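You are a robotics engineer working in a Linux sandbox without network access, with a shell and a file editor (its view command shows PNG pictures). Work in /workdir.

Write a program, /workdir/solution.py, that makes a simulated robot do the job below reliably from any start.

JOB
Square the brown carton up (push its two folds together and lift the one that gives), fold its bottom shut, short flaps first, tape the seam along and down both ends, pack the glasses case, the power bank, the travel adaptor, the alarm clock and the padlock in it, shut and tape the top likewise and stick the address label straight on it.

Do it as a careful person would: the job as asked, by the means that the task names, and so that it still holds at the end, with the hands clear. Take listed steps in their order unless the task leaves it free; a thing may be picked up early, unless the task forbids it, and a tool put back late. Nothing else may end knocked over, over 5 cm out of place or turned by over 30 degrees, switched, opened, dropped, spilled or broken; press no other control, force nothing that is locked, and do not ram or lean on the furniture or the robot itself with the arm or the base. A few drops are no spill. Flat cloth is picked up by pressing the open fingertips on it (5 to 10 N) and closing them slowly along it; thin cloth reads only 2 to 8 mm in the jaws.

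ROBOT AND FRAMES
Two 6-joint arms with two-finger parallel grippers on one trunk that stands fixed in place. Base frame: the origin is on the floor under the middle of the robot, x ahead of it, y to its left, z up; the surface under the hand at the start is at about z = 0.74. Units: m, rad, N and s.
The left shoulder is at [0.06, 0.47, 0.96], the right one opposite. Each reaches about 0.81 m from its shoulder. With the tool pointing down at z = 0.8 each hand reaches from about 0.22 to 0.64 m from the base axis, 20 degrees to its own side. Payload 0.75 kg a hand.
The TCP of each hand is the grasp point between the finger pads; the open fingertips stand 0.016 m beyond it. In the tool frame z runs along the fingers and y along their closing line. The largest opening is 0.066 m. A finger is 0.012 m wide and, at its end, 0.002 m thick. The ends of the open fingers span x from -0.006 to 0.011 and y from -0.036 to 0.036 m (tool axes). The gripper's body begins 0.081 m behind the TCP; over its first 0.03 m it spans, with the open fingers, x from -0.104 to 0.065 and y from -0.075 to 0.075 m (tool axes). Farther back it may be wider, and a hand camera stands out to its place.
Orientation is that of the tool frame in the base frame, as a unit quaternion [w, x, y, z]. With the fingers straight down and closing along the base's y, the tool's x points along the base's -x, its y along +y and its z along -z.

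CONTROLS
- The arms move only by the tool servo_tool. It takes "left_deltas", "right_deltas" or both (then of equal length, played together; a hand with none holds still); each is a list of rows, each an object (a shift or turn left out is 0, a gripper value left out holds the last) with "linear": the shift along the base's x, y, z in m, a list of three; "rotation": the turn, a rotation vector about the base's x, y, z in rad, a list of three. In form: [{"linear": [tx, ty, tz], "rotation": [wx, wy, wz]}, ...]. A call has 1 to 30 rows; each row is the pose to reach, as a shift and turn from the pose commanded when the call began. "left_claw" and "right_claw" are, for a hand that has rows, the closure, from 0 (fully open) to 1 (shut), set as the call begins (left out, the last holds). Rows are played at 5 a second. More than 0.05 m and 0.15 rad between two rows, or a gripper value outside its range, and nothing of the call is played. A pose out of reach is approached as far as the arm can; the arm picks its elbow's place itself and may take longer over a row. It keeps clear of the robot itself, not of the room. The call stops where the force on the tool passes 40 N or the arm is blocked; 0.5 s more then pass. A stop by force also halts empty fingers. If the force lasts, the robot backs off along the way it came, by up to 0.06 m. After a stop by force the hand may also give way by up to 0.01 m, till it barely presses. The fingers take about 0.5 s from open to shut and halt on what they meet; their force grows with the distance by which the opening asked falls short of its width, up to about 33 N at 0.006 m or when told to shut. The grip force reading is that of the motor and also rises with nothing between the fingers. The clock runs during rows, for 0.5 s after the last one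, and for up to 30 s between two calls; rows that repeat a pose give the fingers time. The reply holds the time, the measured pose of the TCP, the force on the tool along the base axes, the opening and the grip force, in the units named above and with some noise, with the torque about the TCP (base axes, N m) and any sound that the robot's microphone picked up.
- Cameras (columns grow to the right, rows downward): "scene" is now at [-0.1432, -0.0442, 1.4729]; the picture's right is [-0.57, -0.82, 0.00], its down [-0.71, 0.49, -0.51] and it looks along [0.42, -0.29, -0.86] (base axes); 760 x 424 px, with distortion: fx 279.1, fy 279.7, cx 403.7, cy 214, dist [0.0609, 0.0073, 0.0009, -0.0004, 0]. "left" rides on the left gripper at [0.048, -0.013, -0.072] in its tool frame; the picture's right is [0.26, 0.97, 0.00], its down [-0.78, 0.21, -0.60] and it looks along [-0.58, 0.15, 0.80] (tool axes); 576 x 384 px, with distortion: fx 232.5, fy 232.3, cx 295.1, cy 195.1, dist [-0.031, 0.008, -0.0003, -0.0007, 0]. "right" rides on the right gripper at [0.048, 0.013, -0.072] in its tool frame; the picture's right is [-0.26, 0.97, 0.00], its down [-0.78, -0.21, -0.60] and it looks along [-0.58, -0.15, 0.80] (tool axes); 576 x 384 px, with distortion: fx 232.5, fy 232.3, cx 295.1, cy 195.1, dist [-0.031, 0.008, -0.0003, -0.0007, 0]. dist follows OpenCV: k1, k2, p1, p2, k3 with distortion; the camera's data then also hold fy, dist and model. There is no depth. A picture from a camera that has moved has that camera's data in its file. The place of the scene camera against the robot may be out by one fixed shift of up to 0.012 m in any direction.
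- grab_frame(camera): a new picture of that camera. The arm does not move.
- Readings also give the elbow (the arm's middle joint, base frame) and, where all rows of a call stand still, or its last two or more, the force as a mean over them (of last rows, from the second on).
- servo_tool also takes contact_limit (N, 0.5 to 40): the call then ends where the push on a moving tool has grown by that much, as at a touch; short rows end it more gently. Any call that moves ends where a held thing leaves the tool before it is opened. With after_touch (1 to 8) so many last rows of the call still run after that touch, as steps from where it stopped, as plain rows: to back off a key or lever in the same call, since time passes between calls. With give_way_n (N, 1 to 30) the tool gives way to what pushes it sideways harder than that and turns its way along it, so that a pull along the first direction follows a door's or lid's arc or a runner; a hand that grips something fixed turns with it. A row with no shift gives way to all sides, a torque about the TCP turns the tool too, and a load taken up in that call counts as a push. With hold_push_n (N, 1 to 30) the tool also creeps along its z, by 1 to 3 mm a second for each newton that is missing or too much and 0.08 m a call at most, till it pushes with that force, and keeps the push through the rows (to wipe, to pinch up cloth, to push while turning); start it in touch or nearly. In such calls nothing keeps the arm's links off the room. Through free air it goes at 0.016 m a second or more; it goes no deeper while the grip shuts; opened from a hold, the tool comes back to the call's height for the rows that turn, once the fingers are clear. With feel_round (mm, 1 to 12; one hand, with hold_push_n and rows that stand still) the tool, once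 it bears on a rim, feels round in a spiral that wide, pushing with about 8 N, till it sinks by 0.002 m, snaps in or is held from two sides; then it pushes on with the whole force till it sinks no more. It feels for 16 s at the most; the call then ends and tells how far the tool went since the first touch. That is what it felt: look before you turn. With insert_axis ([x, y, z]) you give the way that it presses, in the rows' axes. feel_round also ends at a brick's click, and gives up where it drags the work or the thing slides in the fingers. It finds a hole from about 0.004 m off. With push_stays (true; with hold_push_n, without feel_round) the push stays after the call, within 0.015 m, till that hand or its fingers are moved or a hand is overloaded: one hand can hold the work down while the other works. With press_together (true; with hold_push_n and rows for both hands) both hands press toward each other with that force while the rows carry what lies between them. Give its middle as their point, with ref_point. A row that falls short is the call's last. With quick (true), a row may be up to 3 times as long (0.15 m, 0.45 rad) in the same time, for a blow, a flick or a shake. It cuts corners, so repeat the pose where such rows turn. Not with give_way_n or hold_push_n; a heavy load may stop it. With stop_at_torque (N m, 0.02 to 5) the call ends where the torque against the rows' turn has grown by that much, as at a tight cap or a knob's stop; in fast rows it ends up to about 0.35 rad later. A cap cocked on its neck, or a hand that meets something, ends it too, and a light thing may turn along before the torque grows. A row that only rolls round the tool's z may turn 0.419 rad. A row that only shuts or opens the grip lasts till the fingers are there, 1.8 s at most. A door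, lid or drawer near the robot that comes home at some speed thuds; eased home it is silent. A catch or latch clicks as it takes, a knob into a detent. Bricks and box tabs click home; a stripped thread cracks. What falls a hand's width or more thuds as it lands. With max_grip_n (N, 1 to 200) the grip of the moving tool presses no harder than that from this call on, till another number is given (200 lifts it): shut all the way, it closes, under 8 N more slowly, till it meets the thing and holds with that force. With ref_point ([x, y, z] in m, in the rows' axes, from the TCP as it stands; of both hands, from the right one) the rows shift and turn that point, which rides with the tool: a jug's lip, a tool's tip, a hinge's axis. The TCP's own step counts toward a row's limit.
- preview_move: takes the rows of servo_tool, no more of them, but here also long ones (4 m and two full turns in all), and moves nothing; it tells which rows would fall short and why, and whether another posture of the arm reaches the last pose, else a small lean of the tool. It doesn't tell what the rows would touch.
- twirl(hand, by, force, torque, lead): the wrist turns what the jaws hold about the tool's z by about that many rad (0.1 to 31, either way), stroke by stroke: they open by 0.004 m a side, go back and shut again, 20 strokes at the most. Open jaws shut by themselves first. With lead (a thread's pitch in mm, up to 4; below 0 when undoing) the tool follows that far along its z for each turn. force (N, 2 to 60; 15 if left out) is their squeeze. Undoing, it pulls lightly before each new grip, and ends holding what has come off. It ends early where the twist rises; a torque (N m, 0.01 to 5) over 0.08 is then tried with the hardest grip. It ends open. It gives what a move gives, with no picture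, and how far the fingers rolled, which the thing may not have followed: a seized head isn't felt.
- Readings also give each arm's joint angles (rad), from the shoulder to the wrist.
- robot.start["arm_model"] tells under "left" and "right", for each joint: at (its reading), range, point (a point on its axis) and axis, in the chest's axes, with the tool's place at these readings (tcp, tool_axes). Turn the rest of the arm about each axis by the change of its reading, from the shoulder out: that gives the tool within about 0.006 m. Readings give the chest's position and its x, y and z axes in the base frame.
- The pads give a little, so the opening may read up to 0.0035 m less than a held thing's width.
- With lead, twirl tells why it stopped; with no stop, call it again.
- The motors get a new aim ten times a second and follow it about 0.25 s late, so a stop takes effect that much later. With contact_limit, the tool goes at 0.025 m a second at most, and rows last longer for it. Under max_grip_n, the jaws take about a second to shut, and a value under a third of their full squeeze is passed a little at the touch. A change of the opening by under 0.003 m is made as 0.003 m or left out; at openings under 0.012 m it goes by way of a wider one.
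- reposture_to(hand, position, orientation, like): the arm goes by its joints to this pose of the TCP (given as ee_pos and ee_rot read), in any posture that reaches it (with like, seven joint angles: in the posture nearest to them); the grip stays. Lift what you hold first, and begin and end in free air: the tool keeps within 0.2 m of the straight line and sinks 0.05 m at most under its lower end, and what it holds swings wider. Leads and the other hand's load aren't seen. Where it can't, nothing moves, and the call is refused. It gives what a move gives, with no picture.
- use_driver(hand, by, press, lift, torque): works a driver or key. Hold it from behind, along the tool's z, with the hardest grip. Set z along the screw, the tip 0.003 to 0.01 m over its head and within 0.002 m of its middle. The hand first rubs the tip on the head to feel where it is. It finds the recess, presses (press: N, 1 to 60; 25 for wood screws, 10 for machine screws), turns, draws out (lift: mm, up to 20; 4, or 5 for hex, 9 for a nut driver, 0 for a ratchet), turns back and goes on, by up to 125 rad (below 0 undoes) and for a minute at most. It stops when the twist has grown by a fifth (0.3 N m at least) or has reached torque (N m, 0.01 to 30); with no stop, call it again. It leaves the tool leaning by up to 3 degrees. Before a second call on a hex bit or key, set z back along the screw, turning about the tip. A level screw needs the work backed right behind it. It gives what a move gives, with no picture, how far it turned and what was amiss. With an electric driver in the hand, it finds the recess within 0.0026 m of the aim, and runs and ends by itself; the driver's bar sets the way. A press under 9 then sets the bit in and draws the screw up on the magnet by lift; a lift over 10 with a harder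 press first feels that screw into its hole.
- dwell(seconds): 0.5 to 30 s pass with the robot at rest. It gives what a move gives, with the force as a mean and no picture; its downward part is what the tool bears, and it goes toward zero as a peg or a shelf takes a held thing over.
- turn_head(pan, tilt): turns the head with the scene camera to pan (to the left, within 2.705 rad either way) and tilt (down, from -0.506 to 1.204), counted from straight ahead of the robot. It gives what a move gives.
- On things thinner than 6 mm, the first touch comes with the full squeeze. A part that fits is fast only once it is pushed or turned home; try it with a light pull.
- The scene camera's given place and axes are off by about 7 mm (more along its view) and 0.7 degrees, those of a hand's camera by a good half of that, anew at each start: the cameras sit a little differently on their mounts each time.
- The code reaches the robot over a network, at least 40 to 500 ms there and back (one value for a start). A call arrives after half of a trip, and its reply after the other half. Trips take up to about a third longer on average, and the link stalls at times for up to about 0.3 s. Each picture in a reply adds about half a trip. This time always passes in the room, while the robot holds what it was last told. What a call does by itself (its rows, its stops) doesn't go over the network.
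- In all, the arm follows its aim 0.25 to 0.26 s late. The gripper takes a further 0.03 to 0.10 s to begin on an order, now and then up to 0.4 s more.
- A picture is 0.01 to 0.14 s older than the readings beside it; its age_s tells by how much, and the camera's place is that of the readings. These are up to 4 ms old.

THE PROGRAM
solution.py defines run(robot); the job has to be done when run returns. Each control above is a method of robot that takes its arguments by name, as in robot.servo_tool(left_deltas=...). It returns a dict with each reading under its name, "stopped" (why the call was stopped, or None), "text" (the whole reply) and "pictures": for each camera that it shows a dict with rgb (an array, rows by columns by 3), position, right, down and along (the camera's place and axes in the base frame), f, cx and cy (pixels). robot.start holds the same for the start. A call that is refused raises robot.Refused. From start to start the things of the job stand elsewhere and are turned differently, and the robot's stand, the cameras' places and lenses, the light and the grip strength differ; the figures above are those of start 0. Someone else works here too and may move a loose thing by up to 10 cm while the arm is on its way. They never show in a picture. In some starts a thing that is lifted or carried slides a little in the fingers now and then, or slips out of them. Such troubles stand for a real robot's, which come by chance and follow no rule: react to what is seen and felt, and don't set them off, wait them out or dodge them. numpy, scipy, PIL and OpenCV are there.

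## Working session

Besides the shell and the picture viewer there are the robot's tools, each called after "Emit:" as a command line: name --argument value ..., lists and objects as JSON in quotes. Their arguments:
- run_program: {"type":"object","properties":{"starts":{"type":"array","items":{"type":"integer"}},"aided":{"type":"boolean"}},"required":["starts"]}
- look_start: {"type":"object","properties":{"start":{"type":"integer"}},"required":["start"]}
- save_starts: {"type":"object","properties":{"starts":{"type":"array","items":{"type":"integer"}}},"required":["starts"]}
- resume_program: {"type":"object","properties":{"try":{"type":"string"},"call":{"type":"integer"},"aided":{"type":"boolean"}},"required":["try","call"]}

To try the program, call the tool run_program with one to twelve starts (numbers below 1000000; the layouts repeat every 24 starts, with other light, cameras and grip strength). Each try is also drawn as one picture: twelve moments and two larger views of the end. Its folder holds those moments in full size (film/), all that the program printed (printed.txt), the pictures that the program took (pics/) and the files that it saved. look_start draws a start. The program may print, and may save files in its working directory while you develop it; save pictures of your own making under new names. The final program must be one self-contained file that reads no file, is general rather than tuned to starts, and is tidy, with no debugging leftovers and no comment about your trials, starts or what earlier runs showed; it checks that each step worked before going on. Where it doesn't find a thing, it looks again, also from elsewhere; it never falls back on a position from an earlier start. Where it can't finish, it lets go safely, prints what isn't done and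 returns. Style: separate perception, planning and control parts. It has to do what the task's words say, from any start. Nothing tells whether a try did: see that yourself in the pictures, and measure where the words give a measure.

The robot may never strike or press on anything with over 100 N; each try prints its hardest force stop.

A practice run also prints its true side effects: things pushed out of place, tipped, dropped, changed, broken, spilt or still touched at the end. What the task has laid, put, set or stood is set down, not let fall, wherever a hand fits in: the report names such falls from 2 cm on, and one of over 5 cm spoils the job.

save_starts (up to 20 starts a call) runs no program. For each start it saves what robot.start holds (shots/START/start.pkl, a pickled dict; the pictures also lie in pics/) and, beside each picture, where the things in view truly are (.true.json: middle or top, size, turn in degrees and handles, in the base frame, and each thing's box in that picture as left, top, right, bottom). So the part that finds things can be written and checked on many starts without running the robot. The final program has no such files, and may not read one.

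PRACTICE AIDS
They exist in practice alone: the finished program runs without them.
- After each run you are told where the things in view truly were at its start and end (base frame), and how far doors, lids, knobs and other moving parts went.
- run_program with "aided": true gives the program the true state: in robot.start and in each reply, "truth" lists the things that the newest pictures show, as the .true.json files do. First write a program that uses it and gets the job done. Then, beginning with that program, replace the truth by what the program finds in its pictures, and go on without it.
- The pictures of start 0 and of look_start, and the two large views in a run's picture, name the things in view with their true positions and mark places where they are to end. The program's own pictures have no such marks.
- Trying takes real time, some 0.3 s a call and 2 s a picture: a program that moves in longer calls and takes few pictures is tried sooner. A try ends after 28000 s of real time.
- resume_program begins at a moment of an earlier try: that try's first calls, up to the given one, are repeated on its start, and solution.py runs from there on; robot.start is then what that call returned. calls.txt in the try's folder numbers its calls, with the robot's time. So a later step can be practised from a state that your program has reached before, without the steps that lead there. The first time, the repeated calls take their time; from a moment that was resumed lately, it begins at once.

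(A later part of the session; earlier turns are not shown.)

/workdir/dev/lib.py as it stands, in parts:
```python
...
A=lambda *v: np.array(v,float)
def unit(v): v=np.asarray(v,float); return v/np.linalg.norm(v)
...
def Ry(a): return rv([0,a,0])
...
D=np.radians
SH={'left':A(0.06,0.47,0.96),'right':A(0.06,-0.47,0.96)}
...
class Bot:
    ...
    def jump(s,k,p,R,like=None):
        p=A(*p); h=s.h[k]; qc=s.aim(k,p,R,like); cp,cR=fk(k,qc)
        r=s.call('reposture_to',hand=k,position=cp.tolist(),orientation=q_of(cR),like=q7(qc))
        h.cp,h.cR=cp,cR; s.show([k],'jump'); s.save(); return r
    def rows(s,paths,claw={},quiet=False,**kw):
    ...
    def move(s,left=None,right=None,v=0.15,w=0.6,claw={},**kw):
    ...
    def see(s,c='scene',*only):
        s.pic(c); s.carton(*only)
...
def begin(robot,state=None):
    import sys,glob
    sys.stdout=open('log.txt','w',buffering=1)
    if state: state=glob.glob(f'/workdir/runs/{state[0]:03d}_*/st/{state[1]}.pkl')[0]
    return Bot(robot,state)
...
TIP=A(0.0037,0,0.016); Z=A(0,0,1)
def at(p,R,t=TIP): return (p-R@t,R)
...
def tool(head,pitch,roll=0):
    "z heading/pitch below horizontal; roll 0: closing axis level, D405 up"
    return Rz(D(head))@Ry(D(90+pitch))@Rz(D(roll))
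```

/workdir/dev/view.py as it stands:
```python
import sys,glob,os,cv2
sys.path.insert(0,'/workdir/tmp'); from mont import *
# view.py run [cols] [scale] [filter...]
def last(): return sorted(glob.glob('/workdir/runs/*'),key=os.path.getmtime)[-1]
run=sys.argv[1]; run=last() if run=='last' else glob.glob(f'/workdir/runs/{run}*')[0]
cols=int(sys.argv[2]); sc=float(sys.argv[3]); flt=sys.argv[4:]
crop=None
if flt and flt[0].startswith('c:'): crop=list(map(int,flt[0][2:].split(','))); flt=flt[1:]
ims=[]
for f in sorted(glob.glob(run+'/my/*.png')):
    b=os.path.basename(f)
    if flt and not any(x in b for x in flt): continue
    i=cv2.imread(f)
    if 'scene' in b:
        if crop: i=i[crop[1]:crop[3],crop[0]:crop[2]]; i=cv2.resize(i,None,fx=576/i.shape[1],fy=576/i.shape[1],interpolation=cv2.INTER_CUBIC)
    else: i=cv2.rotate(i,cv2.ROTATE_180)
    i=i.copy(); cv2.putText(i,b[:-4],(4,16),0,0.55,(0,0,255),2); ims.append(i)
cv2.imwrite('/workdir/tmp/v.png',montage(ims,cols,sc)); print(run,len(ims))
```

Emit:
resume_program --try "026_start14" --call 58 --aided true

```text
start 14: the program ran to its end; ended at 136 s after 29 calls; force stops 0; side effects: none; picture: runs/027_start14/film.png
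truly, at the start (base frame, m): brown carton middle [0.497, -0.145, 0.742], turned -90.0 degrees; glasses case middle [0.437, 0.213, 0.757], turned -2.0 degrees; brown carton inside top [0.455, -0.145, 0.841], turned -90.0 degrees; power bank middle [0.427, 0.128, 0.751], turned 3.0 degrees; travel adaptor middle [0.559, 0.03, 0.759], turned -88.0 degrees; alarm clock middle [0.487, 0.043, 0.752], turned -95.0 degrees; padlock middle [0.41, 0.307, 0.749], turned -45.0 degrees; address label middle [0.63, 0.168, 0.815], turned -90.0 degrees; brown carton left bottom flap middle [0.403, -0.117, 0.749], turned to 0.0 degrees (shut 90.0, open 0.0); brown carton front bottom flap middle [0.399, -0.145, 0.742], turned to 0.0 degrees (shut 90.0, open 0.0); label feeder middle [0.648, 0.168, 0.777], turned -90.0 degrees; brown carton left wall middle [0.497, -0.117, 0.749], turned to 2.0 degrees (shut 90.0, open 0.0); brown carton back bottom flap middle [0.399, -0.34, 0.752], turned to 0.0 degrees (shut 90.0, open 0.0); brown carton right bottom flap middle [0.403, -0.368, 0.745], turned to -0.0 degrees (shut 90.0, open 0.0)
truly, at the end (base frame, m): brown carton middle [0.483, -0.001, 0.742], turned -99.0 degrees; glasses case middle [0.438, 0.215, 0.757], turned -4.0 degrees; brown carton inside top [0.441, 0.006, 0.841], turned -99.0 degrees; power bank middle [0.432, 0.162, 0.751], turned -8.0 degrees; travel adaptor middle [0.592, 0.328, 0.759], turned -90.0 degrees; alarm clock middle [0.5, 0.343, 0.752], turned -95.0 degrees; padlock middle [0.41, 0.307, 0.749], turned -45.0 degrees; address label middle [0.63, 0.168, 0.815], turned -90.0 degrees; red tape gun middle [0.511, -0.57, 0.769], turned 5.0 degrees; brown carton left bottom flap middle [0.396, 0.048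, 0.779], turned to 0.4 degrees (shut 90.0, open 0.0); brown carton left wall middle [0.488, 0.033, 0.78], turned to 20.6 degrees (shut 90.0, open 0.0); label feeder middle [0.648, 0.168, 0.777], turned -90.0 degrees; brown carton front bottom flap middle [0.387, 0.015, 0.742], turned to 0.5 degrees (shut 90.0, open 0.0); brown carton right top flap middle [0.54, -0.229, 0.777], turned to 0.9 degrees (shut 90.0, open 0.0); brown carton left top flap middle [0.581, 0.018, 0.779], turned to 0.7 degrees (shut 90.0, open 0.0); brown carton back top flap middle [0.55, -0.196, 0.814], turned to 0.0 degrees (shut 90.0, open 0.0)
truly, parts that move: brown carton left bottom flap turns from 90 (shut) to 0 (open) degrees: 0 at the start, 0 to 0.6 on the way, 0.4 at the end; brown carton front bottom flap turns from 90 (shut) to 0 (open) degrees: 0 at the start, 0 to 0.7 on the way, 0.5 at the end; brown carton left wall turns from 90 (shut) to 0 (open) degrees: 2 at the start, 2 to 90.6 on the way, 20.6 at the end; brown carton back bottom flap turns from 90 (shut) to 0 (open) degrees: 0 at the start, 0 to 0 on the way, 0 at the end; brown carton right bottom flap turns from 90 (shut) to 0 (open) degrees: -0 at the start, -0 to -0 on the way, 0 at the end; brown carton right wall turns from 90 (shut) to 0 (open) degrees: 45.9 at the start, 20.6 to 90.6 on the way, 20.6 at the end; brown carton back wall turns from 90 (shut) to 0 (open) degrees: 134.1 at the start, 89.4 to 159.4 on the way, 159.4 at the end; brown carton right top flap turns from 90 (shut) to 0 (open) degrees: 0.2 at the start, 0.2 to 6.7 on the way, 0.9 at the end
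```

```bash
cd /workdir; dev/log 40; python3 dev/view.py last 4 0.6 c:250,100,650,380
```

```text
/workdir/runs/027_start14/
[59 t=88.8] l p=[0.476 0.016 0.753] err=[-0.1 0.6 -1.1] rerr=[0.5 -0.1 -0.5] f=[8.8 -4.7 -6.8] op=0.0 g=14.8
[59 t=88.8] r p=[0.497 -0.264 0.95] err=[-0.1 2. 2.8] rerr=[-0.1 -0.4 0.2] f=[13.8 6.3 4.6] op=0.066 g=0.0
 T back=92.7 left=87.3 right=87.3 | carton [0.497, -0.126, 0.743] yaw -90.0 tilt 1
[61 t=91.0] r p=[0.497 -0.259 0.943] err=[-0. 2.9 14.3] rerr=[0.6 -1.2 0.1] f=[3.4 -0.5 14.2] op=0.066 g=0.1
 T back=89.6 left=90.4 right=90.4 | carton [0.499, -0.126, 0.743] yaw -90.0 tilt 1
[63 t=93.1] r p=[0.499 -0.257 0.917] err=[1.8 -10.4 -4.9] rerr=[-1. 0.1 0.1] f=[-5.4 -7.6 2.5] op=0.066 g=0.1
 T back=90.3 left=89.7 right=89.7 | carton [0.503, -0.13, 0.751] yaw -90.0 tilt 4
[65 t=95.6] l p=[0.477 0.047 0.76] err=[0.5 1.5 -4.6] rerr=[0.1 0.1 -0.] f=[11.7 -8.9 -10.] op=0.0 g=15.2
[65 t=95.6] r p=[0.497 -0.25 0.916] err=[-0.3 -3.8 -5.9] rerr=[-0.7 0.5 -0.] f=[-7.8 -3.6 1.] op=0.066 g=0.0
 T back=97 left=83 right=83 | carton [0.499, -0.096, 0.746] yaw -90.0 tilt 2
[67 t=98.7] l p=[0.426 0.244 0.915] err=[-0.1 -1. 0.5] rerr=[0. -0.5 0.1] f=[9. -3.9 -4.8] op=0.0 g=15.3
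 T back=117.8 left=62.2 right=62.2 | carton [0.502, -0.025, 0.742] yaw -89.0 tilt 0
[69 t=101.0] r p=[0.499 -0.209 0.902] err=[1.6 -4.6 -3.6] rerr=[-0.4 0.3 -0.1] f=[-9.2 -4.7 0.5] op=0.066 g=0.1
 T back=108.2 left=71.8 leftT=0.5 right=71.8 | carton [0.502, -0.02, 0.742] yaw -90.0 tilt 0
[71 t=103.5] r p=[0.499 -0.166 0.864] err=[1.5 -7.7 -4.5] rerr=[-0.6 0.4 -0.9] f=[-9.5 -6.1 2.] op=0.066 g=0.0
 T back=98.2 frontB=0.7 left=81.8 right=81.8 | carton [0.5, -0.019, 0.745] yaw -91.0 tilt 2
[73 t=106.2] r p=[0.509 -0.142 0.811] err=[12.1 -17. 1.7] rerr=[-0.5 0.1 -1.8] f=[-11.2 -11.7 9.8] op=0.066 g=0.0
 T back=89.5 frontB=0.7 left=90.5 right=90.5 rightT=6.6 | carton [0.49, -0.004, 0.742] yaw -96.0 tilt 0
[76 t=111.7] r p=[0.499 -0.162 0.868] err=[1.6 -2.8 -0.2] rerr=[-0. 0.1 -0.6] f=[11.5 5.2 -5.5] op=0.066 g=0.0
 T back=99 left=81 leftB=0.6 leftT=3.4 right=81 rightT=3 | carton [0.483, 0.0, 0.743] yaw -99.0 tilt 0
[78 t=114.2] r p=[0.498 -0.206 0.904] err=[0.8 -0.7 -1.8] rerr=[-0.1 -0. -0.2] f=[13.8 5.1 -4.9] op=0.066 g=0.1
 T back=109.7 left=70.3 leftB=0.6 leftT=2.2 right=70.3 rightT=1.7 | carton [0.482, 0.0, 0.742] yaw -100.0 tilt 0
[80 t=116.7] r p=[0.497 -0.261 0.923] err=[-0.3 -0.7 -1.7] rerr=[-0.2 -0. -0.] f=[12.3 3.6 -2.4] op=0.066 g=0.0
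 T back=159.4 left=20.6 right=20.6 rightT=0.9 | carton [0.483, -0.001, 0.742] yaw -99.0 tilt 0
[82 t=119.2] r p=[0.497 -0.32 0.923] err=[0.1 -0.5 -0.9] rerr=[-0.2 0.1 -0.] f=[12.1 1.8 -3.] op=0.066 g=0.1
 T back=159.4 left=20.6 right=20.6 rightT=0.9 | carton [0.483, -0.001, 0.742] yaw -99.0 tilt 0
[84 t=123.7] r p=[0.497 -0.47 0.954] err=[-0. 0.2 0.5] rerr=[0. -0.3 -0.] f=[-10.9 2.7 -1.] op=0.066 g=0.0
 T frontB=0.5 left=20.6 leftT=0.7 rightT=0.9 | carton [0.483, -0.001, 0.742] yaw -99.0 tilt 0
 T frontB=0.5 left=20.6 leftT=0.7 rightT=0.9 | carton [0.483, -0.001, 0.742] yaw -99.0 tilt 0
/workdir/runs/027_start14 14
```

```bash
cd /workdir; grep -E ' T ' runs/015_start14/log.txt | sed -E 's/ (back|front|left|right)[BT]=-?0(\.[0-9])?//g' | tail -14
```

```text
    T back=174.1 left=5.9 | carton [0.498, -0.145, 0.742] yaw -90.0 tilt 0
    T back=171.4 left=8.6 | carton [0.498, -0.145, 0.742] yaw -91.0 tilt 0
    T back=167.5 left=12.5 | carton [0.498, -0.146, 0.742] yaw -91.0 tilt 0
    T back=159.4 left=20.6 | carton [0.498, -0.146, 0.742] yaw -90.0 tilt 0
    T back=138.9 left=41.1 | carton [0.498, -0.147, 0.742] yaw -90.0 tilt 0
    T back=113.2 left=66.8 right=66.8 | carton [0.498, -0.148, 0.743] yaw -90.0 tilt 0
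    T back=81.1 left=98.9 right=98.9 | carton [0.498, -0.179, 0.745] yaw -90.0 tilt 1
    T back=82.5 left=97.5 leftB=1.5 right=97.5 | carton [0.5, -0.175, 0.743] yaw -91.0 tilt 1
    T back=123 left=57 leftB=1.4 right=57 | carton [0.502, -0.16, 0.742] yaw -92.0 tilt 0
    T back=67 left=113 leftB=1 right=113 | carton [0.485, -0.229, 0.742] yaw -95.0 tilt 0
    T back=113.7 left=66.3 leftB=1 right=66.3 | carton [0.497, -0.209, 0.742] yaw -94.0 tilt 0
    T back=144.9 left=35.1 | carton [0.505, -0.16, 0.742] yaw -96.0 tilt 0
    T back=144.9 left=35.1 | carton [0.505, -0.16, 0.742] yaw -96.0 tilt 0
    T back=144.9 left=35.1 | carton [0.505, -0.16, 0.742] yaw -96.0 tilt 0
```

View /workdir/tmp/v.png

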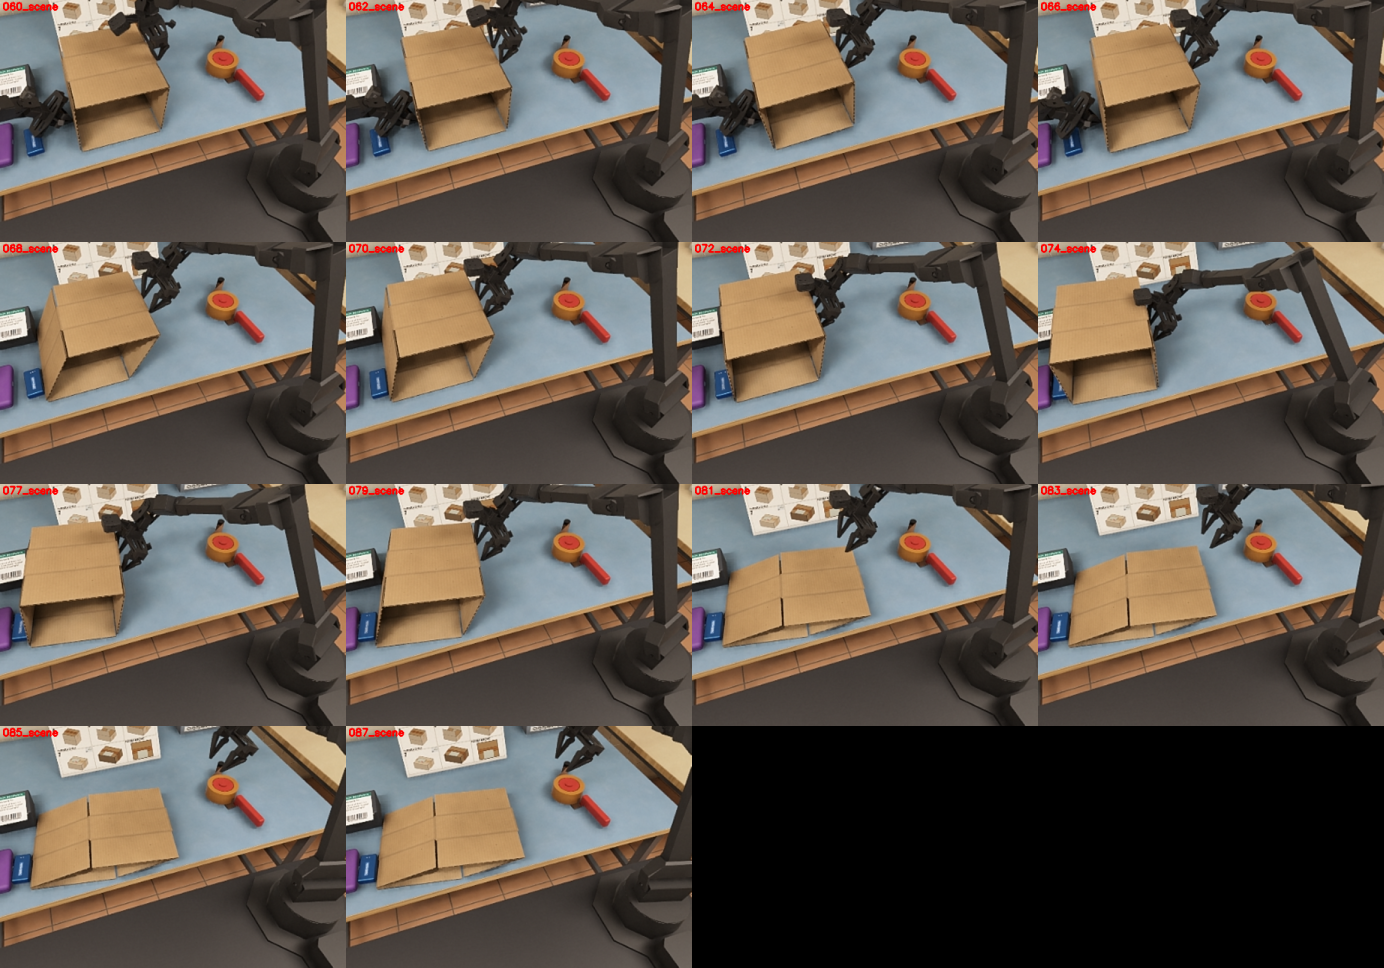

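```bash
cd /workdir; cat > solution.py <<'E'
import sys; sys.path.insert(0,'/workdir/dev')
from lib import *
def run(robot):
    b=begin(robot,(26,58)); HL,HR=b.h['left'],b.h['right']
    c=A(0.497,-0.126,0.7435); U=A(0,1,0); W=A(1,0,0); eR=A(-0.006,0,0.016)
    def R_(a):
        p=c-U*0.1215+0.1965*(-np.cos(D(a))*U+np.sin(D(a))*Z)-0.0065*Z-U*0.12*np.tan(D(max(a-88,0)))
        return at(p,tool(90,np.interp(a,(20,70,90,130),(85,120,112,95))),eR)
    a0=75
    for a,F,V in ((90,4,4),(105,5,6),(120,3,7),(135,1,7),(110,2,4),(90,2,2),(60,1,0),(40,0,0),(25,0,0)):
        HL.F=A(0,-F,-1); HR.F=A(0,F,-V); aa=np.linspace(a0,a,4)[1:]; a0=a
        b.move(left=(HL.dp,None),right=[R_(x) for x in aa],v=0.05); b.see()
    HL.F=HR.F=A(0,0,0)
    b.move(left=(HL.dp+A(0,0.01,0.1),None),right=(HR.dp+A(0,-0.03,0.05),None),v=0.06); b.see()
E
dev/dry
```

```text
dry ok
```

Emit:
resume_program --try "026_start14" --call 58 --aided true

```text
start 14: the program ran to its end; ended at 112 s after 20 calls; force stops 0; side effects: none; picture: runs/028_start14/film.png
truly, at the start (base frame, m): brown carton middle [0.497, -0.145, 0.742], turned -90.0 degrees; glasses case middle [0.437, 0.213, 0.757], turned -2.0 degrees; brown carton inside top [0.455, -0.145, 0.841], turned -90.0 degrees; power bank middle [0.427, 0.128, 0.751], turned 3.0 degrees; travel adaptor middle [0.559, 0.03, 0.759], turned -88.0 degrees; alarm clock middle [0.487, 0.043, 0.752], turned -95.0 degrees; padlock middle [0.41, 0.307, 0.749], turned -45.0 degrees; address label middle [0.63, 0.168, 0.815], turned -90.0 degrees; brown carton left bottom flap middle [0.403, -0.117, 0.749], turned to 0.0 degrees (shut 90.0, open 0.0); brown carton front bottom flap middle [0.399, -0.145, 0.742],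 turned to 0.0 degrees (shut 90.0, open 0.0); label feeder middle [0.648, 0.168, 0.777], turned -90.0 degrees; brown carton left wall middle [0.497, -0.117, 0.749], turned to 2.0 degrees (shut 90.0, open 0.0); brown carton back bottom flap middle [0.399, -0.34, 0.752], turned to 0.0 degrees (shut 90.0, open 0.0); brown carton right bottom flap middle [0.403, -0.368, 0.745], turned to -0.0 degrees (shut 90.0, open 0.0)
truly, at the end (base frame, m): brown carton middle [0.497, -0.126, 0.742], turned -90.0 degrees; glasses case middle [0.437, 0.213, 0.757], turned -2.0 degrees; brown carton inside top [0.455, -0.126, 0.841], turned -90.0 degrees; power bank middle [0.427, 0.128, 0.751], turned 3.0 degrees; travel adaptor middle [0.592, 0.328, 0.759], turned -90.0 degrees; alarm clock middle [0.5, 0.343, 0.752], turned -95.0 degrees; padlock middle [0.41, 0.307, 0.749], turned -45.0 degrees; address label middle [0.63, 0.168, 0.815], turned -90.0 degrees; brown carton left wall middle [0.497, -0.078, 0.804], turned to 36.9 degrees (shut 90.0, open 0.0); brown carton left bottom flap middle [0.403, -0.078, 0.804], turned to 0.0 degrees (shut 90.0, open 0.0); red tape gun middle [0.511, -0.57, 0.769], turned 5.0 degrees; brown carton right wall middle [0.496, -0.33, 0.801], turned to 36.9 degrees (shut 90.0, open 0.0); brown carton left top flap middle [0.591, -0.078, 0.804], turned to 0.0 degrees (shut 90.0, open 0.0); brown carton back wall middle [0.496, -0.282, 0.863], turned to 143.1 degrees (shut 90.0, open 0.0); brown carton right top flap middle [0.59, -0.331, 0.801], turned to 0.2 degrees (shut 90.0, open 0.0); brown carton right bottom flap middle [0.402, -0.33, 0.801], turned to 0.3 degrees (shut 90.0, open 0.0)
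truly, parts that move: brown carton left bottom flap turns from 90 (shut) to 0 (open) degrees: 0 at the start, 0 to 0 on the way, 0 at the end; brown carton front bottom flap turns from 90 (shut) to 0 (open) degrees: 0 at the start, 0 to 0.3 on the way, 0.3 at the end; brown carton left wall turns from 90 (shut) to 0 (open) degrees: 2 at the start, 2 to 121.3 on the way, 36.9 at the end; brown carton back bottom flap turns from 90 (shut) to 0 (open) degrees: 0 at the start, 0 to 0 on the way, 0 at the end; brown carton right bottom flap turns from 90 (shut) to 0 (open) degrees: -0 at the start, -0 to 0.3 on the way, 0.3 at the end; brown carton right wall turns from 90 (shut) to 0 (open) degrees: 45.9 at the start, 36.9 to 121.3 on the way, 36.9 at the end; brown carton back wall turns from 90 (shut) to 0 (open) degrees: 134.1 at the start, 58.7 to 143.1 on the way, 143.1 at the end; brown carton right top flap turns from 90 (shut) to 0 (open) degrees: 0.2 at the start, 0.2 to 0.2 on the way, 0.2 at the end
```

```bash
cd /workdir; dev/log 40; python3 dev/view.py last 5 0.5 c:250,100,650,380
```

```text
/workdir/runs/028_start14/
[59 t=89.0] l p=[0.476 0.015 0.754] err=[-0.2 -0.1 -0.5] rerr=[0.1 -0.2 -0.2] f=[9.6 -4.2 -8.3] op=0.0 g=16.0
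[59 t=89.0] r p=[0.497 -0.251 0.95] err=[0. 0.6 -0.6] rerr=[-0.1 -0.2 0.3] f=[-11.3 -12.7 0.6] op=0.066 g=0.1
 T back=88.8 left=91.2 right=91.2 | carton [0.496, -0.13, 0.743] yaw -90.0 tilt 1
[61 t=90.8] l p=[0.476 0.015 0.754] err=[-0.7 -0.1 -0.5] rerr=[0. 0. 0.1] f=[9.6 -3.6 -8.9] op=0.0 g=15.5
[61 t=90.8] r p=[0.496 -0.233 0.945] err=[-0.9 2.2 1.4] rerr=[0.4 -0.3 -0.] f=[11.9 5.2 2.5] op=0.066 g=0.1
 T back=72.7 left=107.3 right=107.3 | carton [0.494, -0.16, 0.746] yaw -90.0 tilt 2
[63 t=92.7] l p=[0.475 0.014 0.754] err=[-1.7 -1.3 -0.2] rerr=[-0.1 -0.3 -0.4] f=[5.5 -3.4 -6.7] op=0.0 g=15.0
[63 t=92.7] r p=[0.493 -0.22 0.924] err=[-3.8 7.3 -0.] rerr=[0.3 0. 0.8] f=[12.2 7.9 3.8] op=0.066 g=0.1
 T back=58.7 left=121.3 right=121.3 | carton [0.497, -0.181, 0.75] yaw -89.0 tilt 4
[65 t=94.8] l p=[0.477 0.016 0.755] err=[0.8 1.1 0.5] rerr=[-0.1 -0.4 -0.1] f=[6.7 -4.3 -7.] op=0.0 g=14.8
[65 t=94.8] r p=[0.496 -0.243 0.889] err=[-0.8 -1.2 -3.8] rerr=[-0. 0.4 0.] f=[11.9 7.2 0.5] op=0.066 g=0.0
 T back=63.5 left=116.5 right=116.5 | carton [0.498, -0.174, 0.747] yaw -90.0 tilt 2
[67 t=97.3] l p=[0.477 0.017 0.755] err=[0.9 1.5 0.6] rerr=[-0.1 -0.2 0.1] f=[5.3 -3. -7.2] op=0.0 g=15.3
[67 t=97.3] r p=[0.497 -0.232 0.936] err=[0.3 -0.6 -3.] rerr=[0.1 0.2 -0.3] f=[-11.6 -9.8 -2.8] op=0.066 g=0.0
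 T back=70.1 left=109.9 right=109.9 | carton [0.494, -0.17, 0.743] yaw -90.0 tilt 1
[69 t=99.2] l p=[0.474 0.013 0.755] err=[-2.9 -1.9 0.6] rerr=[-0.1 -0.2 -0.3] f=[6.4 -4.9 -6.3] op=0.0 g=15.2
[69 t=99.2] r p=[0.497 -0.247 0.951] err=[-0.4 4.6 -0.] rerr=[0.7 -0.4 0.4] f=[-6.9 -5.1 -0.4] op=0.066 g=0.2
 T back=78 left=102 right=102 | carton [0.495, -0.168, 0.742] yaw -90.0 tilt 0
[71 t=102.5] l p=[0.474 0.014 0.756] err=[-2.2 -1.8 1.8] rerr=[-0.2 -0.4 -0.4] f=[3.2 -3.6 -5.6] op=0.0 g=15.1
[71 t=102.5] r p=[0.497 -0.347 0.936] err=[0.5 -1.6 11.3] rerr=[0.2 -0.8 0.1] f=[5.5 3.5 2.4] op=0.066 g=0.0
 T back=115.3 left=64.7 right=64.7 | carton [0.497, -0.144, 0.742] yaw -90.0 tilt 0
[73 t=105.4] l p=[0.476 0.016 0.756] err=[-0.1 1. 2.1] rerr=[-0.1 -0.1 -0.] f=[-1. 0.1 -3.2] op=0.0 g=15.4
[73 t=105.4] r p=[0.497 -0.402 0.88] err=[0.3 -0.8 0.2] rerr=[-0.1 -0.2 -0.2] f=[11.7 4. -1.9] op=0.066 g=0.0
 T back=142 left=38 right=38 | carton [0.497, -0.126, 0.742] yaw -90.0 tilt 0
[75 t=107.9] l p=[0.477 0.016 0.757] err=[0.1 0.7 2.5] rerr=[-0.1 -0.1 -0.] f=[-0.5 0.4 -3.] op=0.0 g=15.3
[75 t=107.9] r p=[0.497 -0.432 0.837] err=[0.4 -0.3 1.6] rerr=[-0.2 -0. -0.1] f=[0.9 -0.3 4.4] op=0.066 g=0.0
 T back=143 left=37 right=37 | carton [0.497, -0.126, 0.742] yaw -90.0 tilt 0
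[77 t=111.0] l p=[0.476 0.025 0.851] err=[-0.6 -0.9 -3.2] rerr=[0.3 0.2 0.2] f=[4.1 -5.6 -7.5] op=0.0 g=15.3
[77 t=111.0] r p=[0.498 -0.461 0.886] err=[1.1 0.7 0.3] rerr=[0.1 -0. 0.2] f=[3.3 0.1 -6.9] op=0.066 g=0.0
 T back=143.1 left=36.9 right=36.9 | carton [0.497, -0.126, 0.742] yaw -90.0 tilt 0
/workdir/runs/028_start14 10
```

```bash
cd /workdir
cat > solution.py <<'E'
import sys; sys.path.insert(0,'/workdir/dev')
from lib import *
def run(robot):
    b=begin(robot,(28,78)); HL,HR=b.h['left'],b.h['right']
    c=A(0.497,-0.126,0.7435); U=A(0,1,0); W=A(1,0,0)
    def wall(sg,a,s,out=0): a=D(a); return c+U*sg*0.1215+s*(-np.cos(a)*U+np.sin(a)*Z)+sg*(0.0035+out)*(np.sin(a)*U+np.cos(a)*Z)
    sL,sR=0.065,0.165
    def L_(a,out=0): return at(wall(1,a,sL,out+0.001),tool(-90,np.interp(a,(37,90),(53,25)),0))
    def R_(a,out=0,up=0): 
        R=tool(90,np.interp(a,(37,70,90),(88,88,66)),90); p=wall(-1,a,0.1955)-U*out+Z*up
        return (p-R@A(0.0037,0,-0.014)-np.sign(R[1,1])*R[:,1]*0.013,R)
    b.rows({'left':[(HL.dp,HL.dR)]*3,'right':[(HR.dp,HR.dR)]*3},{'left':0,'right':1})
    b.jump('left',*L_(37,0.05)); b.jump('right',*R_(37,0.03,0.03))
    b.move(left=L_(37,0.002),right=R_(37,0.004),v=0.05); b.see()
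    a0=37
    for a,F,V in ((38,4,3),(55,4,2),(72,4,1.5),(90,5,0.5)):
        d=unit(wall(-1,a,0.195)-wall(1,a,sL)); HL.F=d*F-Z*V; HR.F=-d*F; aa=np.linspace(a0,a,4)[1:]; a0=a
        b.move(left=[L_(x) for x in aa],right=[R_(x) for x in aa],v=0.04); b.see()
    d=unit(wall(-1,90,sR)-wall(1,90,sL)); HL.F=d*8; HR.F=-d*8
    RR=tool(90,40,90)
    b.move(left=L_(90),right=at(wall(-1,90,sR,0.001),RR),v=0.04); b.see()
    m=c+Z*0.095; pl=wall(1,90,sL,0.001)-m; pr=wall(-1,90,sR,0.001)-m
    def both(t,z,pitch):
        Q=Ry(D(t)); p=A(m[0],m[1],z); HL.F=Q@d*8; HR.F=-HL.F+Z*0.6; HL.F=HL.F+Z*0.6
        return at(p+Q@pl,Q@tool(-90,pitch,0)),at(p+Q@pr,RR)
    for a,z,pitch in ((0,0.90,0),(25,0.93,0),(50,0.935,0),(75,0.92,0),(90,0.90,0),(90,0.886,0)):
        l,r=both(a,z,pitch); b.move(left=l,right=r,v=0.05); b.see()
    HL.F=HR.F=A(0,0,0)
    for i in range(3): b.move(left=(HL.dp-d[1]*U*0.015,None),right=(HR.dp+A(0.02,-0.015,0),None),v=0.03); b.see()
E
dev/dry
```

```text
dry ok
```

Emit:
resume_program --try "028_start14" --call 78 --aided true

```text
start 14: the program ran to its end; ended at 153 s after 33 calls; force stops 0; side effects: none; picture: runs/029_start14/film.png
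truly, at the start (base frame, m): brown carton middle [0.497, -0.145, 0.742], turned -90.0 degrees; glasses case middle [0.437, 0.213, 0.757], turned -2.0 degrees; brown carton inside top [0.455, -0.145, 0.841], turned -90.0 degrees; power bank middle [0.427, 0.128, 0.751], turned 3.0 degrees; travel adaptor middle [0.559, 0.03, 0.759], turned -88.0 degrees; alarm clock middle [0.487, 0.043, 0.752], turned -95.0 degrees; padlock middle [0.41, 0.307, 0.749], turned -45.0 degrees; address label middle [0.63, 0.168, 0.815], turned -90.0 degrees; brown carton left bottom flap middle [0.403, -0.117, 0.749], turned to 0.0 degrees (shut 90.0, open 0.0); brown carton front bottom flap middle [0.399, -0.145, 0.742], turned to 0.0 degrees (shut 90.0, open 0.0); label feeder middle [0.648, 0.168, 0.777], turned -90.0 degrees; brown carton left wall middle [0.497, -0.117, 0.749], turned to 2.0 degrees (shut 90.0, open 0.0); brown carton back bottom flap middle [0.399, -0.34, 0.752], turned to 0.0 degrees (shut 90.0, open 0.0); brown carton right bottom flap middle [0.403, -0.368, 0.745], turned to -0.0 degrees (shut 90.0, open 0.0)
truly, at the end (base frame, m): brown carton middle [0.493, -0.181, 0.742], turned -92.0 degrees; glasses case middle [0.437, 0.213, 0.757], turned -2.0 degrees; brown carton inside top [0.451, -0.18, 0.841], turned -92.0 degrees; power bank middle [0.427, 0.128, 0.751], turned 3.0 degrees; alarm clock middle [0.5, 0.343, 0.752], turned -95.0 degrees; padlock middle [0.41, 0.307, 0.749], turned -45.0 degrees; address label middle [0.63, 0.168, 0.815], turned -90.0 degrees; brown carton back top flap middle [0.586, -0.338, 0.864], turned to 0.0 degrees (shut 90.0, open 0.0); brown carton back wall middle [0.489, -0.335, 0.864], turned to 142.5 degrees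 (shut 90.0, open 0.0); brown carton left top flap middle [0.588, -0.135, 0.805], turned to -0.0 degrees (shut 90.0, open 0.0); brown carton left wall middle [0.495, -0.132, 0.805], turned to 37.5 degrees (shut 90.0, open 0.0); brown carton left bottom flap middle [0.401, -0.129, 0.805], turned to -0.0 degrees (shut 90.0, open 0.0); label feeder middle [0.648, 0.168, 0.777], turned -90.0 degrees; brown carton back bottom flap middle [0.391, -0.333, 0.864], turned to 0.0 degrees (shut 90.0, open 0.0); brown carton right bottom flap middle [0.394, -0.381, 0.802], turned to 0.3 degrees (shut 90.0, open 0.0); brown carton front bottom flap middle [0.396, -0.178, 0.742], turned to 0.8 degrees (shut 90.0, open 0.0)
truly, parts that move: brown carton left bottom flap turns from 90 (shut) to 0 (open) degrees: 0 at the start, 0 to 0 on the way, -0 at the end; brown carton front bottom flap turns from 90 (shut) to 0 (open) degrees: 0 at the start, 0 to 0.9 on the way, 0.8 at the end; brown carton left wall turns from 90 (shut) to 0 (open) degrees: 2 at the start, 2 to 121.3 on the way, 37.5 at the end; brown carton back bottom flap turns from 90 (shut) to 0 (open) degrees: 0 at the start, 0 to 0 on the way, 0 at the end; brown carton right bottom flap turns from 90 (shut) to 0 (open) degrees: -0 at the start, -0 to 0.3 on the way, 0.3 at the end; brown carton right wall turns from 90 (shut) to 0 (open) degrees: 45.9 at the start, 36.9 to 121.3 on the way, 37.5 at the end; brown carton back wall turns from 90 (shut) to 0 (open) degrees: 134.1 at the start, 58.7 to 143.1 on the way, 142.5 at the end; brown carton right top flap turns from 90 (shut) to 0 (open) degrees: 0.2 at the start, 0.2 to 0.2 on the way, 0.2 at the end
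```

```bash
cd /workdir; dev/log 60; python3 dev/view.py last 5 0.55 c:250,80,650,380
```

```text
/workdir/runs/029_start14/
[79 t=113.3] l p=[0.476 0.025 0.853] err=[-0.7 -0.7 -1.4] rerr=[0.4 0.1 -0.3] f=[2.5 -2.8 -6.3] op=0.066 g=0.0
[79 t=113.3] r p=[0.498 -0.462 0.888] err=[1.4 0.1 2.4] rerr=[0.1 0. 0.4] f=[3. 0.9 -4.1] op=0.0 g=15.5
[80 t=115.6] jump l p=[0.498 -0.018 0.844] err=[1. -0.6 2.8] rerr=[-0.1 -0.5 0.3] f=[-15.6 13.4 1.8] op=0.066 g=0.1
[81 t=117.8] jump r p=[0.504 -0.449 0.876] err=[3. -0.6 2.] rerr=[0.1 -0.3 -0.] f=[-6.4 0.1 0.9] op=0.0 g=16.0
[82 t=119.6] l p=[0.497 -0.046 0.806] err=[0.2 -0.2 2.7] rerr=[-0.2 -0.2 -0.1] f=[-18.4 15.6 3.9] op=0.066 g=0.1
[82 t=119.6] r p=[0.501 -0.422 0.845] err=[0.4 -0.2 0.9] rerr=[0. -0.4 -0.5] f=[1.4 -1.4 3.4] op=0.0 g=15.5
 T back=143.1 frontB=0.9 left=36.9 right=36.9 | carton [0.497, -0.126, 0.742] yaw -90.0 tilt 0
[84 t=121.1] l p=[0.496 -0.048 0.807] err=[-1. -2. 4.5] rerr=[-0.2 0. -0.1] f=[-9.1 10.3 4.7] op=0.066 g=0.1
[84 t=121.1] r p=[0.501 -0.416 0.847] err=[-0. 0.1 -0.1] rerr=[0.2 -0. 0.2] f=[-4.9 -2.9 -3.3] op=0.0 g=15.6
 T back=142.7 frontB=0.9 left=37.3 right=37.3 | carton [0.497, -0.124, 0.742] yaw -90.0 tilt 0
[86 t=124.1] l p=[0.497 -0.032 0.819] err=[0.2 -2.9 6.4] rerr=[-0.5 -0.6 -0.3] f=[14.8 -8.7 -2.3] op=0.066 g=0.2
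[86 t=124.1] r p=[0.501 -0.379 0.886] err=[0.7 -3.7 -0.9] rerr=[0.1 0.4 -0.2] f=[2. -4.6 -7.5] op=0.0 g=16.0
 T back=127.4 frontB=0.9 left=52.6 right=52.6 | carton [0.498, -0.125, 0.742] yaw -90.0 tilt 0
[88 t=127.0] l p=[0.502 -0.007 0.824] err=[4.9 2.1 5.7] rerr=[-0.2 -0.7 0.] f=[13. -5.4 -3.9] op=0.066 g=0.1
[88 t=127.0] r p=[0.504 -0.326 0.916] err=[3.2 -3.3 2.8] rerr=[0.1 -0.6 -0.2] f=[-6.7 -6.6 1.] op=0.0 g=15.7
 T back=109.4 left=70.6 right=70.6 | carton [0.5, -0.126, 0.742] yaw -90.0 tilt 0
[90 t=130.1] l p=[0.494 0.007 0.826] err=[-3.3 -6.1 7.8] rerr=[-0.7 -0.4 -0.9] f=[5. -2.3 -1.7] op=0.066 g=0.1
[90 t=130.1] r p=[0.498 -0.254 0.921] err=[-3.1 3.6 -0.2] rerr=[-0.2 -0. 0.5] f=[1.9 -2.2 3.9] op=0.0 g=15.7
 T back=77.4 left=102.6 right=102.6 | carton [0.495, -0.158, 0.744] yaw -91.0 tilt 1
[92 t=132.2] l p=[0.488 0.003 0.826] err=[-8.5 -10.3 7.6] rerr=[-0.9 0. -1.2] f=[8.8 -3.1 -2.6] op=0.066 g=0.1
[92 t=132.2] r p=[0.494 -0.252 0.918] err=[-6.4 12.5 -0.5] rerr=[-0. -0. 1.7] f=[0. -1. 2.8] op=0.0 g=15.5
 T back=70.5 left=109.6 right=109.6 | carton [0.493, -0.172, 0.742] yaw -91.0 tilt 0
[94 t=134.9] l p=[0.482 -0.001 0.886] err=[-15.4 -16.6 12.] rerr=[-0.9 -0.7 -2.1] f=[-0.7 -0.5 3.8] op=0.066 g=0.0
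[94 t=134.9] r p=[0.495 -0.249 0.979] err=[-5.6 15. -1.2] rerr=[0.4 0.5 1.7] f=[1.9 1. -5.8] op=0.0 g=15.2
 T back=140.9 left=39.1 right=39.1 | carton [0.493, -0.181, 0.742] yaw -92.0 tilt 0
[96 t=137.0] l p=[0.475 0.005 0.913] err=[-10.9 -10.9 7.1] rerr=[-1. -0.5 -1.5] f=[12.6 -7.1 -9.3] op=0.066 g=0.0
[96 t=137.0] r p=[0.521 -0.246 1.003] err=[-9.7 18.7 -0.4] rerr=[0.3 0.3 2.4] f=[-11.4 -1.9 -1.4] op=0.0 g=16.0
 T back=142.5 left=37.5 right=37.5 | carton [0.493, -0.181, 0.742] yaw -92.0 tilt 0
[98 t=139.1] l p=[0.468 0.007 0.923] err=[-8.4 -9.3 4.6] rerr=[-0.8 -0.3 -1.1] f=[12.7 -7.5 -8.8] op=0.066 g=0.1
[98 t=139.1] r p=[0.543 -0.242 0.992] err=[-10.9 21.9 2.1] rerr=[0.4 0.3 2.3] f=[-13. -1.7 -1.2] op=0.0 g=15.7
 T back=142.5 left=37.5 right=37.5 | carton [0.493, -0.181, 0.742] yaw -92.0 tilt 0
[100 t=141.4] l p=[0.465 0.008 0.918] err=[-6.4 -7.9 4.9] rerr=[-0.6 -0.5 -0.6] f=[11.1 -6.9 -7.9] op=0.066 g=0.0
[100 t=141.4] r p=[0.556 -0.24 0.952] err=[-12.2 24.5 3.4] rerr=[0.6 0.2 2.9] f=[-11.6 -3. 1.1] op=0.0 g=16.1
 T back=142.5 left=37.5 right=37.5 | carton [0.493, -0.181, 0.742] yaw -92.0 tilt 0
[102 t=143.6] l p=[0.464 0.009 0.904] err=[-6.2 -7.4 4.] rerr=[-0.4 -0.2 -0.6] f=[-8.6 5.8 5.] op=0.066 g=0.1
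[102 t=143.6] r p=[0.559 -0.24 0.914] err=[-11.8 24.5 4.2] rerr=[0.6 0.2 2.5] f=[1.5 -0.4 4.7] op=0.0 g=15.8
 T back=142.5 left=37.5 right=37.5 | carton [0.493, -0.181, 0.742] yaw -92.0 tilt 0
[104 t=145.3] l p=[0.465 0.008 0.891] err=[-5.5 -7.6 5.] rerr=[-0.3 0. -0.5] f=[-9.1 5.7 5.3] op=0.066 g=0.0
[104 t=145.3] r p=[0.558 -0.239 0.901] err=[-13.2 24.9 4.3] rerr=[0.7 0.2 3.] f=[1.6 1.2 3.8] op=0.0 g=15.7
 T back=142.5 left=37.5 right=37.5 | carton [0.493, -0.181, 0.742] yaw -92.0 tilt 0
[106 t=147.6] l p=[0.471 0.03 0.886] err=[0.3 -0.4 -0.1] rerr=[-0.1 -0. -0.2] f=[11.4 -7.3 -9.8] op=0.066 g=0.1
[106 t=147.6] r p=[0.59 -0.279 0.899] err=[-0.4 0.5 2.9] rerr=[0.3 -0.3 0.1] f=[-14.5 -0.5 1.2] op=0.0 g=15.9
 T back=142.5 left=37.5 right=37.5 | carton [0.493, -0.181, 0.742] yaw -92.0 tilt 0
[108 t=149.9] l p=[0.47 0.043 0.885] err=[-0.9 -0.4 -1.3] rerr=[-0.1 0.1 -0.2] f=[11.4 -6.5 -9.6] op=0.066 g=0.1
[108 t=149.9] r p=[0.61 -0.294 0.9] err=[-0.4 0.6 3.3] rerr=[-0.1 -0.4 0.1] f=[-15.9 -1. 0.3] op=0.0 g=16.3
 T back=142.5 left=37.5 right=37.5 | carton [0.493, -0.181, 0.742] yaw -92.0 tilt 0
[110 t=152.2] l p=[0.47 0.057 0.886] err=[-1.1 -1. 0.2] rerr=[-0.3 -0.2 -0.2] f=[10.1 -7.5 -9.3] op=0.066 g=0.2
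[110 t=152.2] r p=[0.63 -0.308 0.899] err=[-0.8 0.8 2.9] rerr=[-0. -0.6 0.] f=[-16.7 0. 1.1] op=0.0 g=15.6
 T back=142.5 left=37.5 right=37.5 | carton [0.493, -0.181, 0.742] yaw -92.0 tilt 0
/workdir/runs/029_start14 15
```

View /workdir/tmp/v.png

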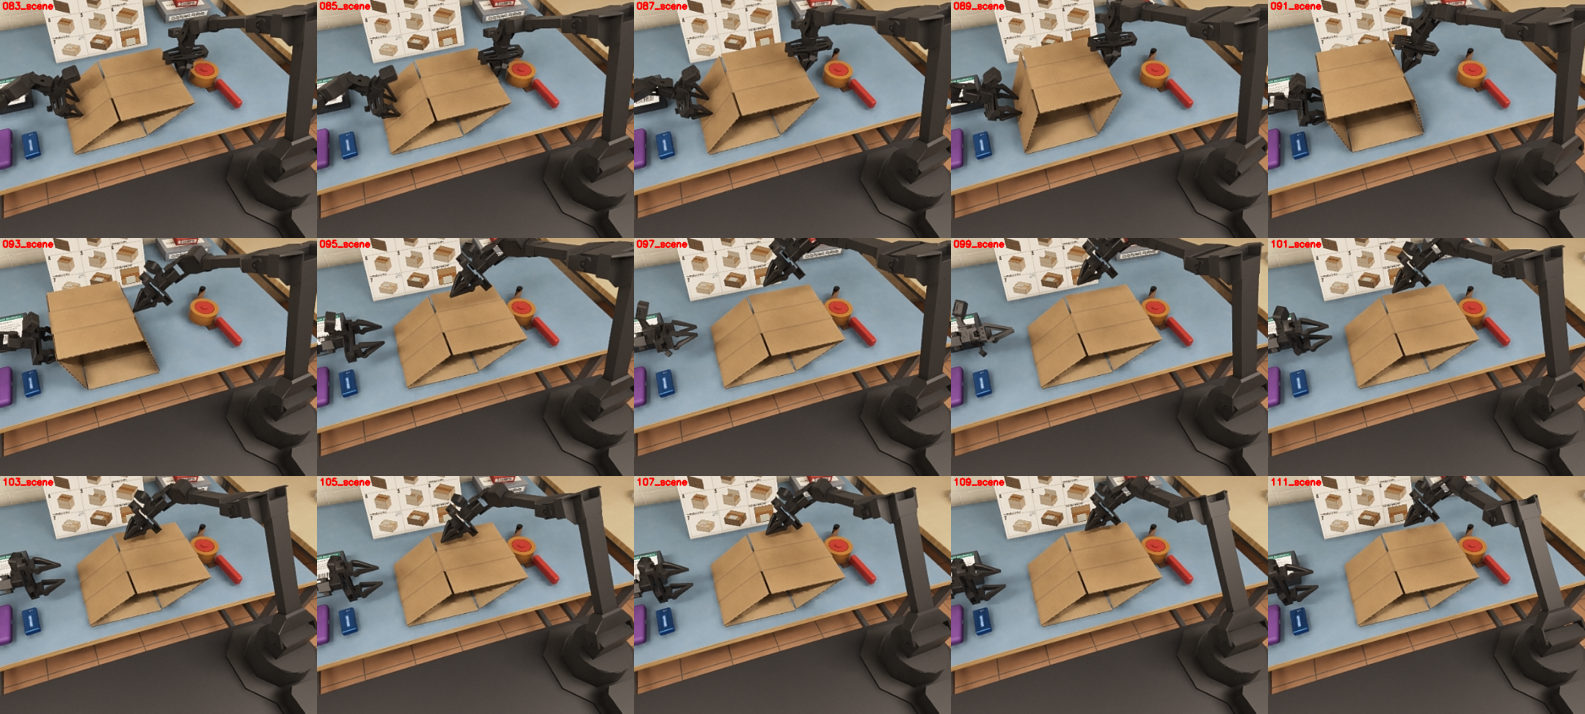

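```bash
cd /workdir
cat > solution.py <<'E'
import sys; sys.path.insert(0,'/workdir/dev')
from lib import *
def run(robot):
    b=begin(robot,(28,78)); HL,HR=b.h['left'],b.h['right']
    c=A(0.497,-0.126,0.7435); U=A(0,1,0); W=A(1,0,0)
    def wall(sg,a,s,out=0): a=D(a); return c+U*sg*0.1215+s*(-np.cos(a)*U+np.sin(a)*Z)+sg*(0.0035+out)*(np.sin(a)*U+np.cos(a)*Z)
    sL,sR=0.095,0.14
    def L_(a,out=0):
        R=tool(-90,np.interp(a,(37,85),(30,0)),90); return at(wall(1,a,sL,out),R,TIP-A(0,0.034,0)*np.sign(R[2,1]))
    def R_(a,out=0,up=0): 
        R=tool(90,np.interp(a,(37,70,90),(88,88,70)),90); p=wall(-1,a,0.1955)-U*out+Z*up
        return (p-R@A(0.0037,0,-0.04)-np.sign(R[1,1])*R[:,1]*0.022,R)
    b.rows({'left':[(HL.dp,HL.dR)]*3,'right':[(HR.dp,HR.dR)]*3},{'left':0,'right':1})
    b.jump('left',*L_(37,0.05)); b.jump('right',*R_(37,0.03,0.03))
    b.move(left=L_(37,0.002),right=R_(37,0.004),v=0.05); b.see()
    a0=37
    for a,F,V in ((38,3,2),(55,3,1.5),(72,3,1),(90,4,0)):
        d=unit(wall(-1,a,0.195)-wall(1,a,sL)); HL.F=d*F-Z*V; HR.F=-d*F; aa=np.linspace(a0,a,4)[1:]; a0=a
        b.move(left=[L_(x) for x in aa],right=[R_(x) for x in aa],v=0.04); b.see()
    RR=tool(90,40,90); HL.F=-U*4; HR.F=U*4
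    b.move(left=L_(90),right=at(wall(-1,90,sR,0.001),RR),v=0.04); b.see()
    HL.F=-U*10+Z*0.6; HR.F=U*10+Z*0.6; b.rows({k:[(b.h[k].dp,b.h[k].dR)]*4 for k in SH}); b.see()
    m=c+Z*0.095; pl=wall(1,90,sL+0.034)-m; pr=wall(-1,90,sR,0.001)-m
    def both(t,z):
        Q=Ry(D(t)); p=A(m[0]-0.03*t/90,m[1],z)
        return at(p+Q@pl,Q@tool(-90,0,90)),at(p+Q@pr,RR)
    for a,z in ((0,0.87),(25,0.915),(50,0.935),(75,0.92),(90,0.90),(90,0.884)):
        l,r=both(a,z); b.move(left=l,right=r,v=0.05); b.see()
    HL.F=HR.F=A(0,0,0)
    for i in range(3): b.move(left=(HL.dp+U*0.015,None),right=(HR.dp+A(0.0,-0.02,0),None),v=0.03); b.see()
E
dev/dry
```

```text
dry ok
```

Emit:
resume_program --try "028_start14" --call 78 --aided true

```text
start 14: the program ran to its end; ended at 156 s after 35 calls; force stops 0; side effects: none; picture: runs/030_start14/film.png
truly, at the start (base frame, m): brown carton middle [0.497, -0.145, 0.742], turned -90.0 degrees; glasses case middle [0.437, 0.213, 0.757], turned -2.0 degrees; brown carton inside top [0.455, -0.145, 0.841], turned -90.0 degrees; power bank middle [0.427, 0.128, 0.751], turned 3.0 degrees; travel adaptor middle [0.559, 0.03, 0.759], turned -88.0 degrees; alarm clock middle [0.487, 0.043, 0.752], turned -95.0 degrees; padlock middle [0.41, 0.307, 0.749], turned -45.0 degrees; address label middle [0.63, 0.168, 0.815], turned -90.0 degrees; brown carton left bottom flap middle [0.403, -0.117, 0.749], turned to 0.0 degrees (shut 90.0, open 0.0); brown carton front bottom flap middle [0.399, -0.145, 0.742], turned to 0.0 degrees (shut 90.0, open 0.0); label feeder middle [0.648, 0.168, 0.777], turned -90.0 degrees; brown carton left wall middle [0.497, -0.117, 0.749], turned to 2.0 degrees (shut 90.0,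 open 0.0); brown carton back bottom flap middle [0.399, -0.34, 0.752], turned to 0.0 degrees (shut 90.0, open 0.0); brown carton right bottom flap middle [0.403, -0.368, 0.745], turned to -0.0 degrees (shut 90.0, open 0.0)
truly, at the end (base frame, m): brown carton middle [0.397, -0.118, 0.886], turned -57.0 degrees; glasses case middle [0.437, 0.213, 0.757], turned -2.0 degrees; brown carton inside top [0.481, -0.065, 0.929], turned -57.0 degrees; power bank middle [0.427, 0.128, 0.751], turned 3.0 degrees; travel adaptor middle [0.592, 0.328, 0.759], turned -90.0 degrees; alarm clock middle [0.5, 0.343, 0.752], turned -95.0 degrees; padlock middle [0.41, 0.307, 0.749], turned -45.0 degrees; address label middle [0.63, 0.168, 0.815], turned -90.0 degrees; brown carton right wall middle [0.563, -0.235, 0.886], turned to 50.7 degrees (shut 90.0, open 0.0); brown carton left wall middle [0.429, -0.021, 0.886], turned to 50.7 degrees (shut 90.0, open 0.0); brown carton right bottom flap middle [0.563, -0.235, 0.98], turned to 0.4 degrees (shut 90.0, open 0.0); brown carton left bottom flap middle [0.429, -0.021, 0.98], turned to -0.0 degrees (shut 90.0, open 0.0); brown carton left top flap middle [0.429, -0.021, 0.793], turned to 0.0 degrees (shut 90.0, open 0.0); brown carton right top flap middle [0.563, -0.235, 0.793], turned to 0.1 degrees (shut 90.0, open 0.0); brown carton back wall middle [0.594, -0.138, 0.886], turned to 129.3 degrees (shut 90.0, open 0.0); label feeder middle [0.648, 0.168, 0.777], turned -90.0 degrees
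truly, parts that move: brown carton left bottom flap turns from 90 (shut) to 0 (open) degrees: 0 at the start, 0 to 0.1 on the way, -0 at the end; brown carton front bottom flap turns from 90 (shut) to 0 (open) degrees: 0 at the start, 0 to 0.9 on the way, 0.8 at the end; brown carton left wall turns from 90 (shut) to 0 (open) degrees: 2 at the start, 2 to 93.5 on the way, 50.7 at the end; brown carton back bottom flap turns from 90 (shut) to 0 (open) degrees: 0 at the start, 0 to 0.1 on the way, -0 at the end; brown carton right bottom flap turns from 90 (shut) to 0 (open) degrees: -0 at the start, -0 to 0.4 on the way, 0.4 at the end; brown carton right wall turns from 90 (shut) to 0 (open) degrees: 36.9 at the start, 36.9 to 93.5 on the way, 50.7 at the end; brown carton left top flap turns from 90 (shut) to 0 (open) degrees: 0 at the start, 0 to 0 on the way, 0 at the end; brown carton back wall turns from 90 (shut) to 0 (open) degrees: 143.1 at the start, 86.5 to 143.1 on the way, 129.3 at the end
```

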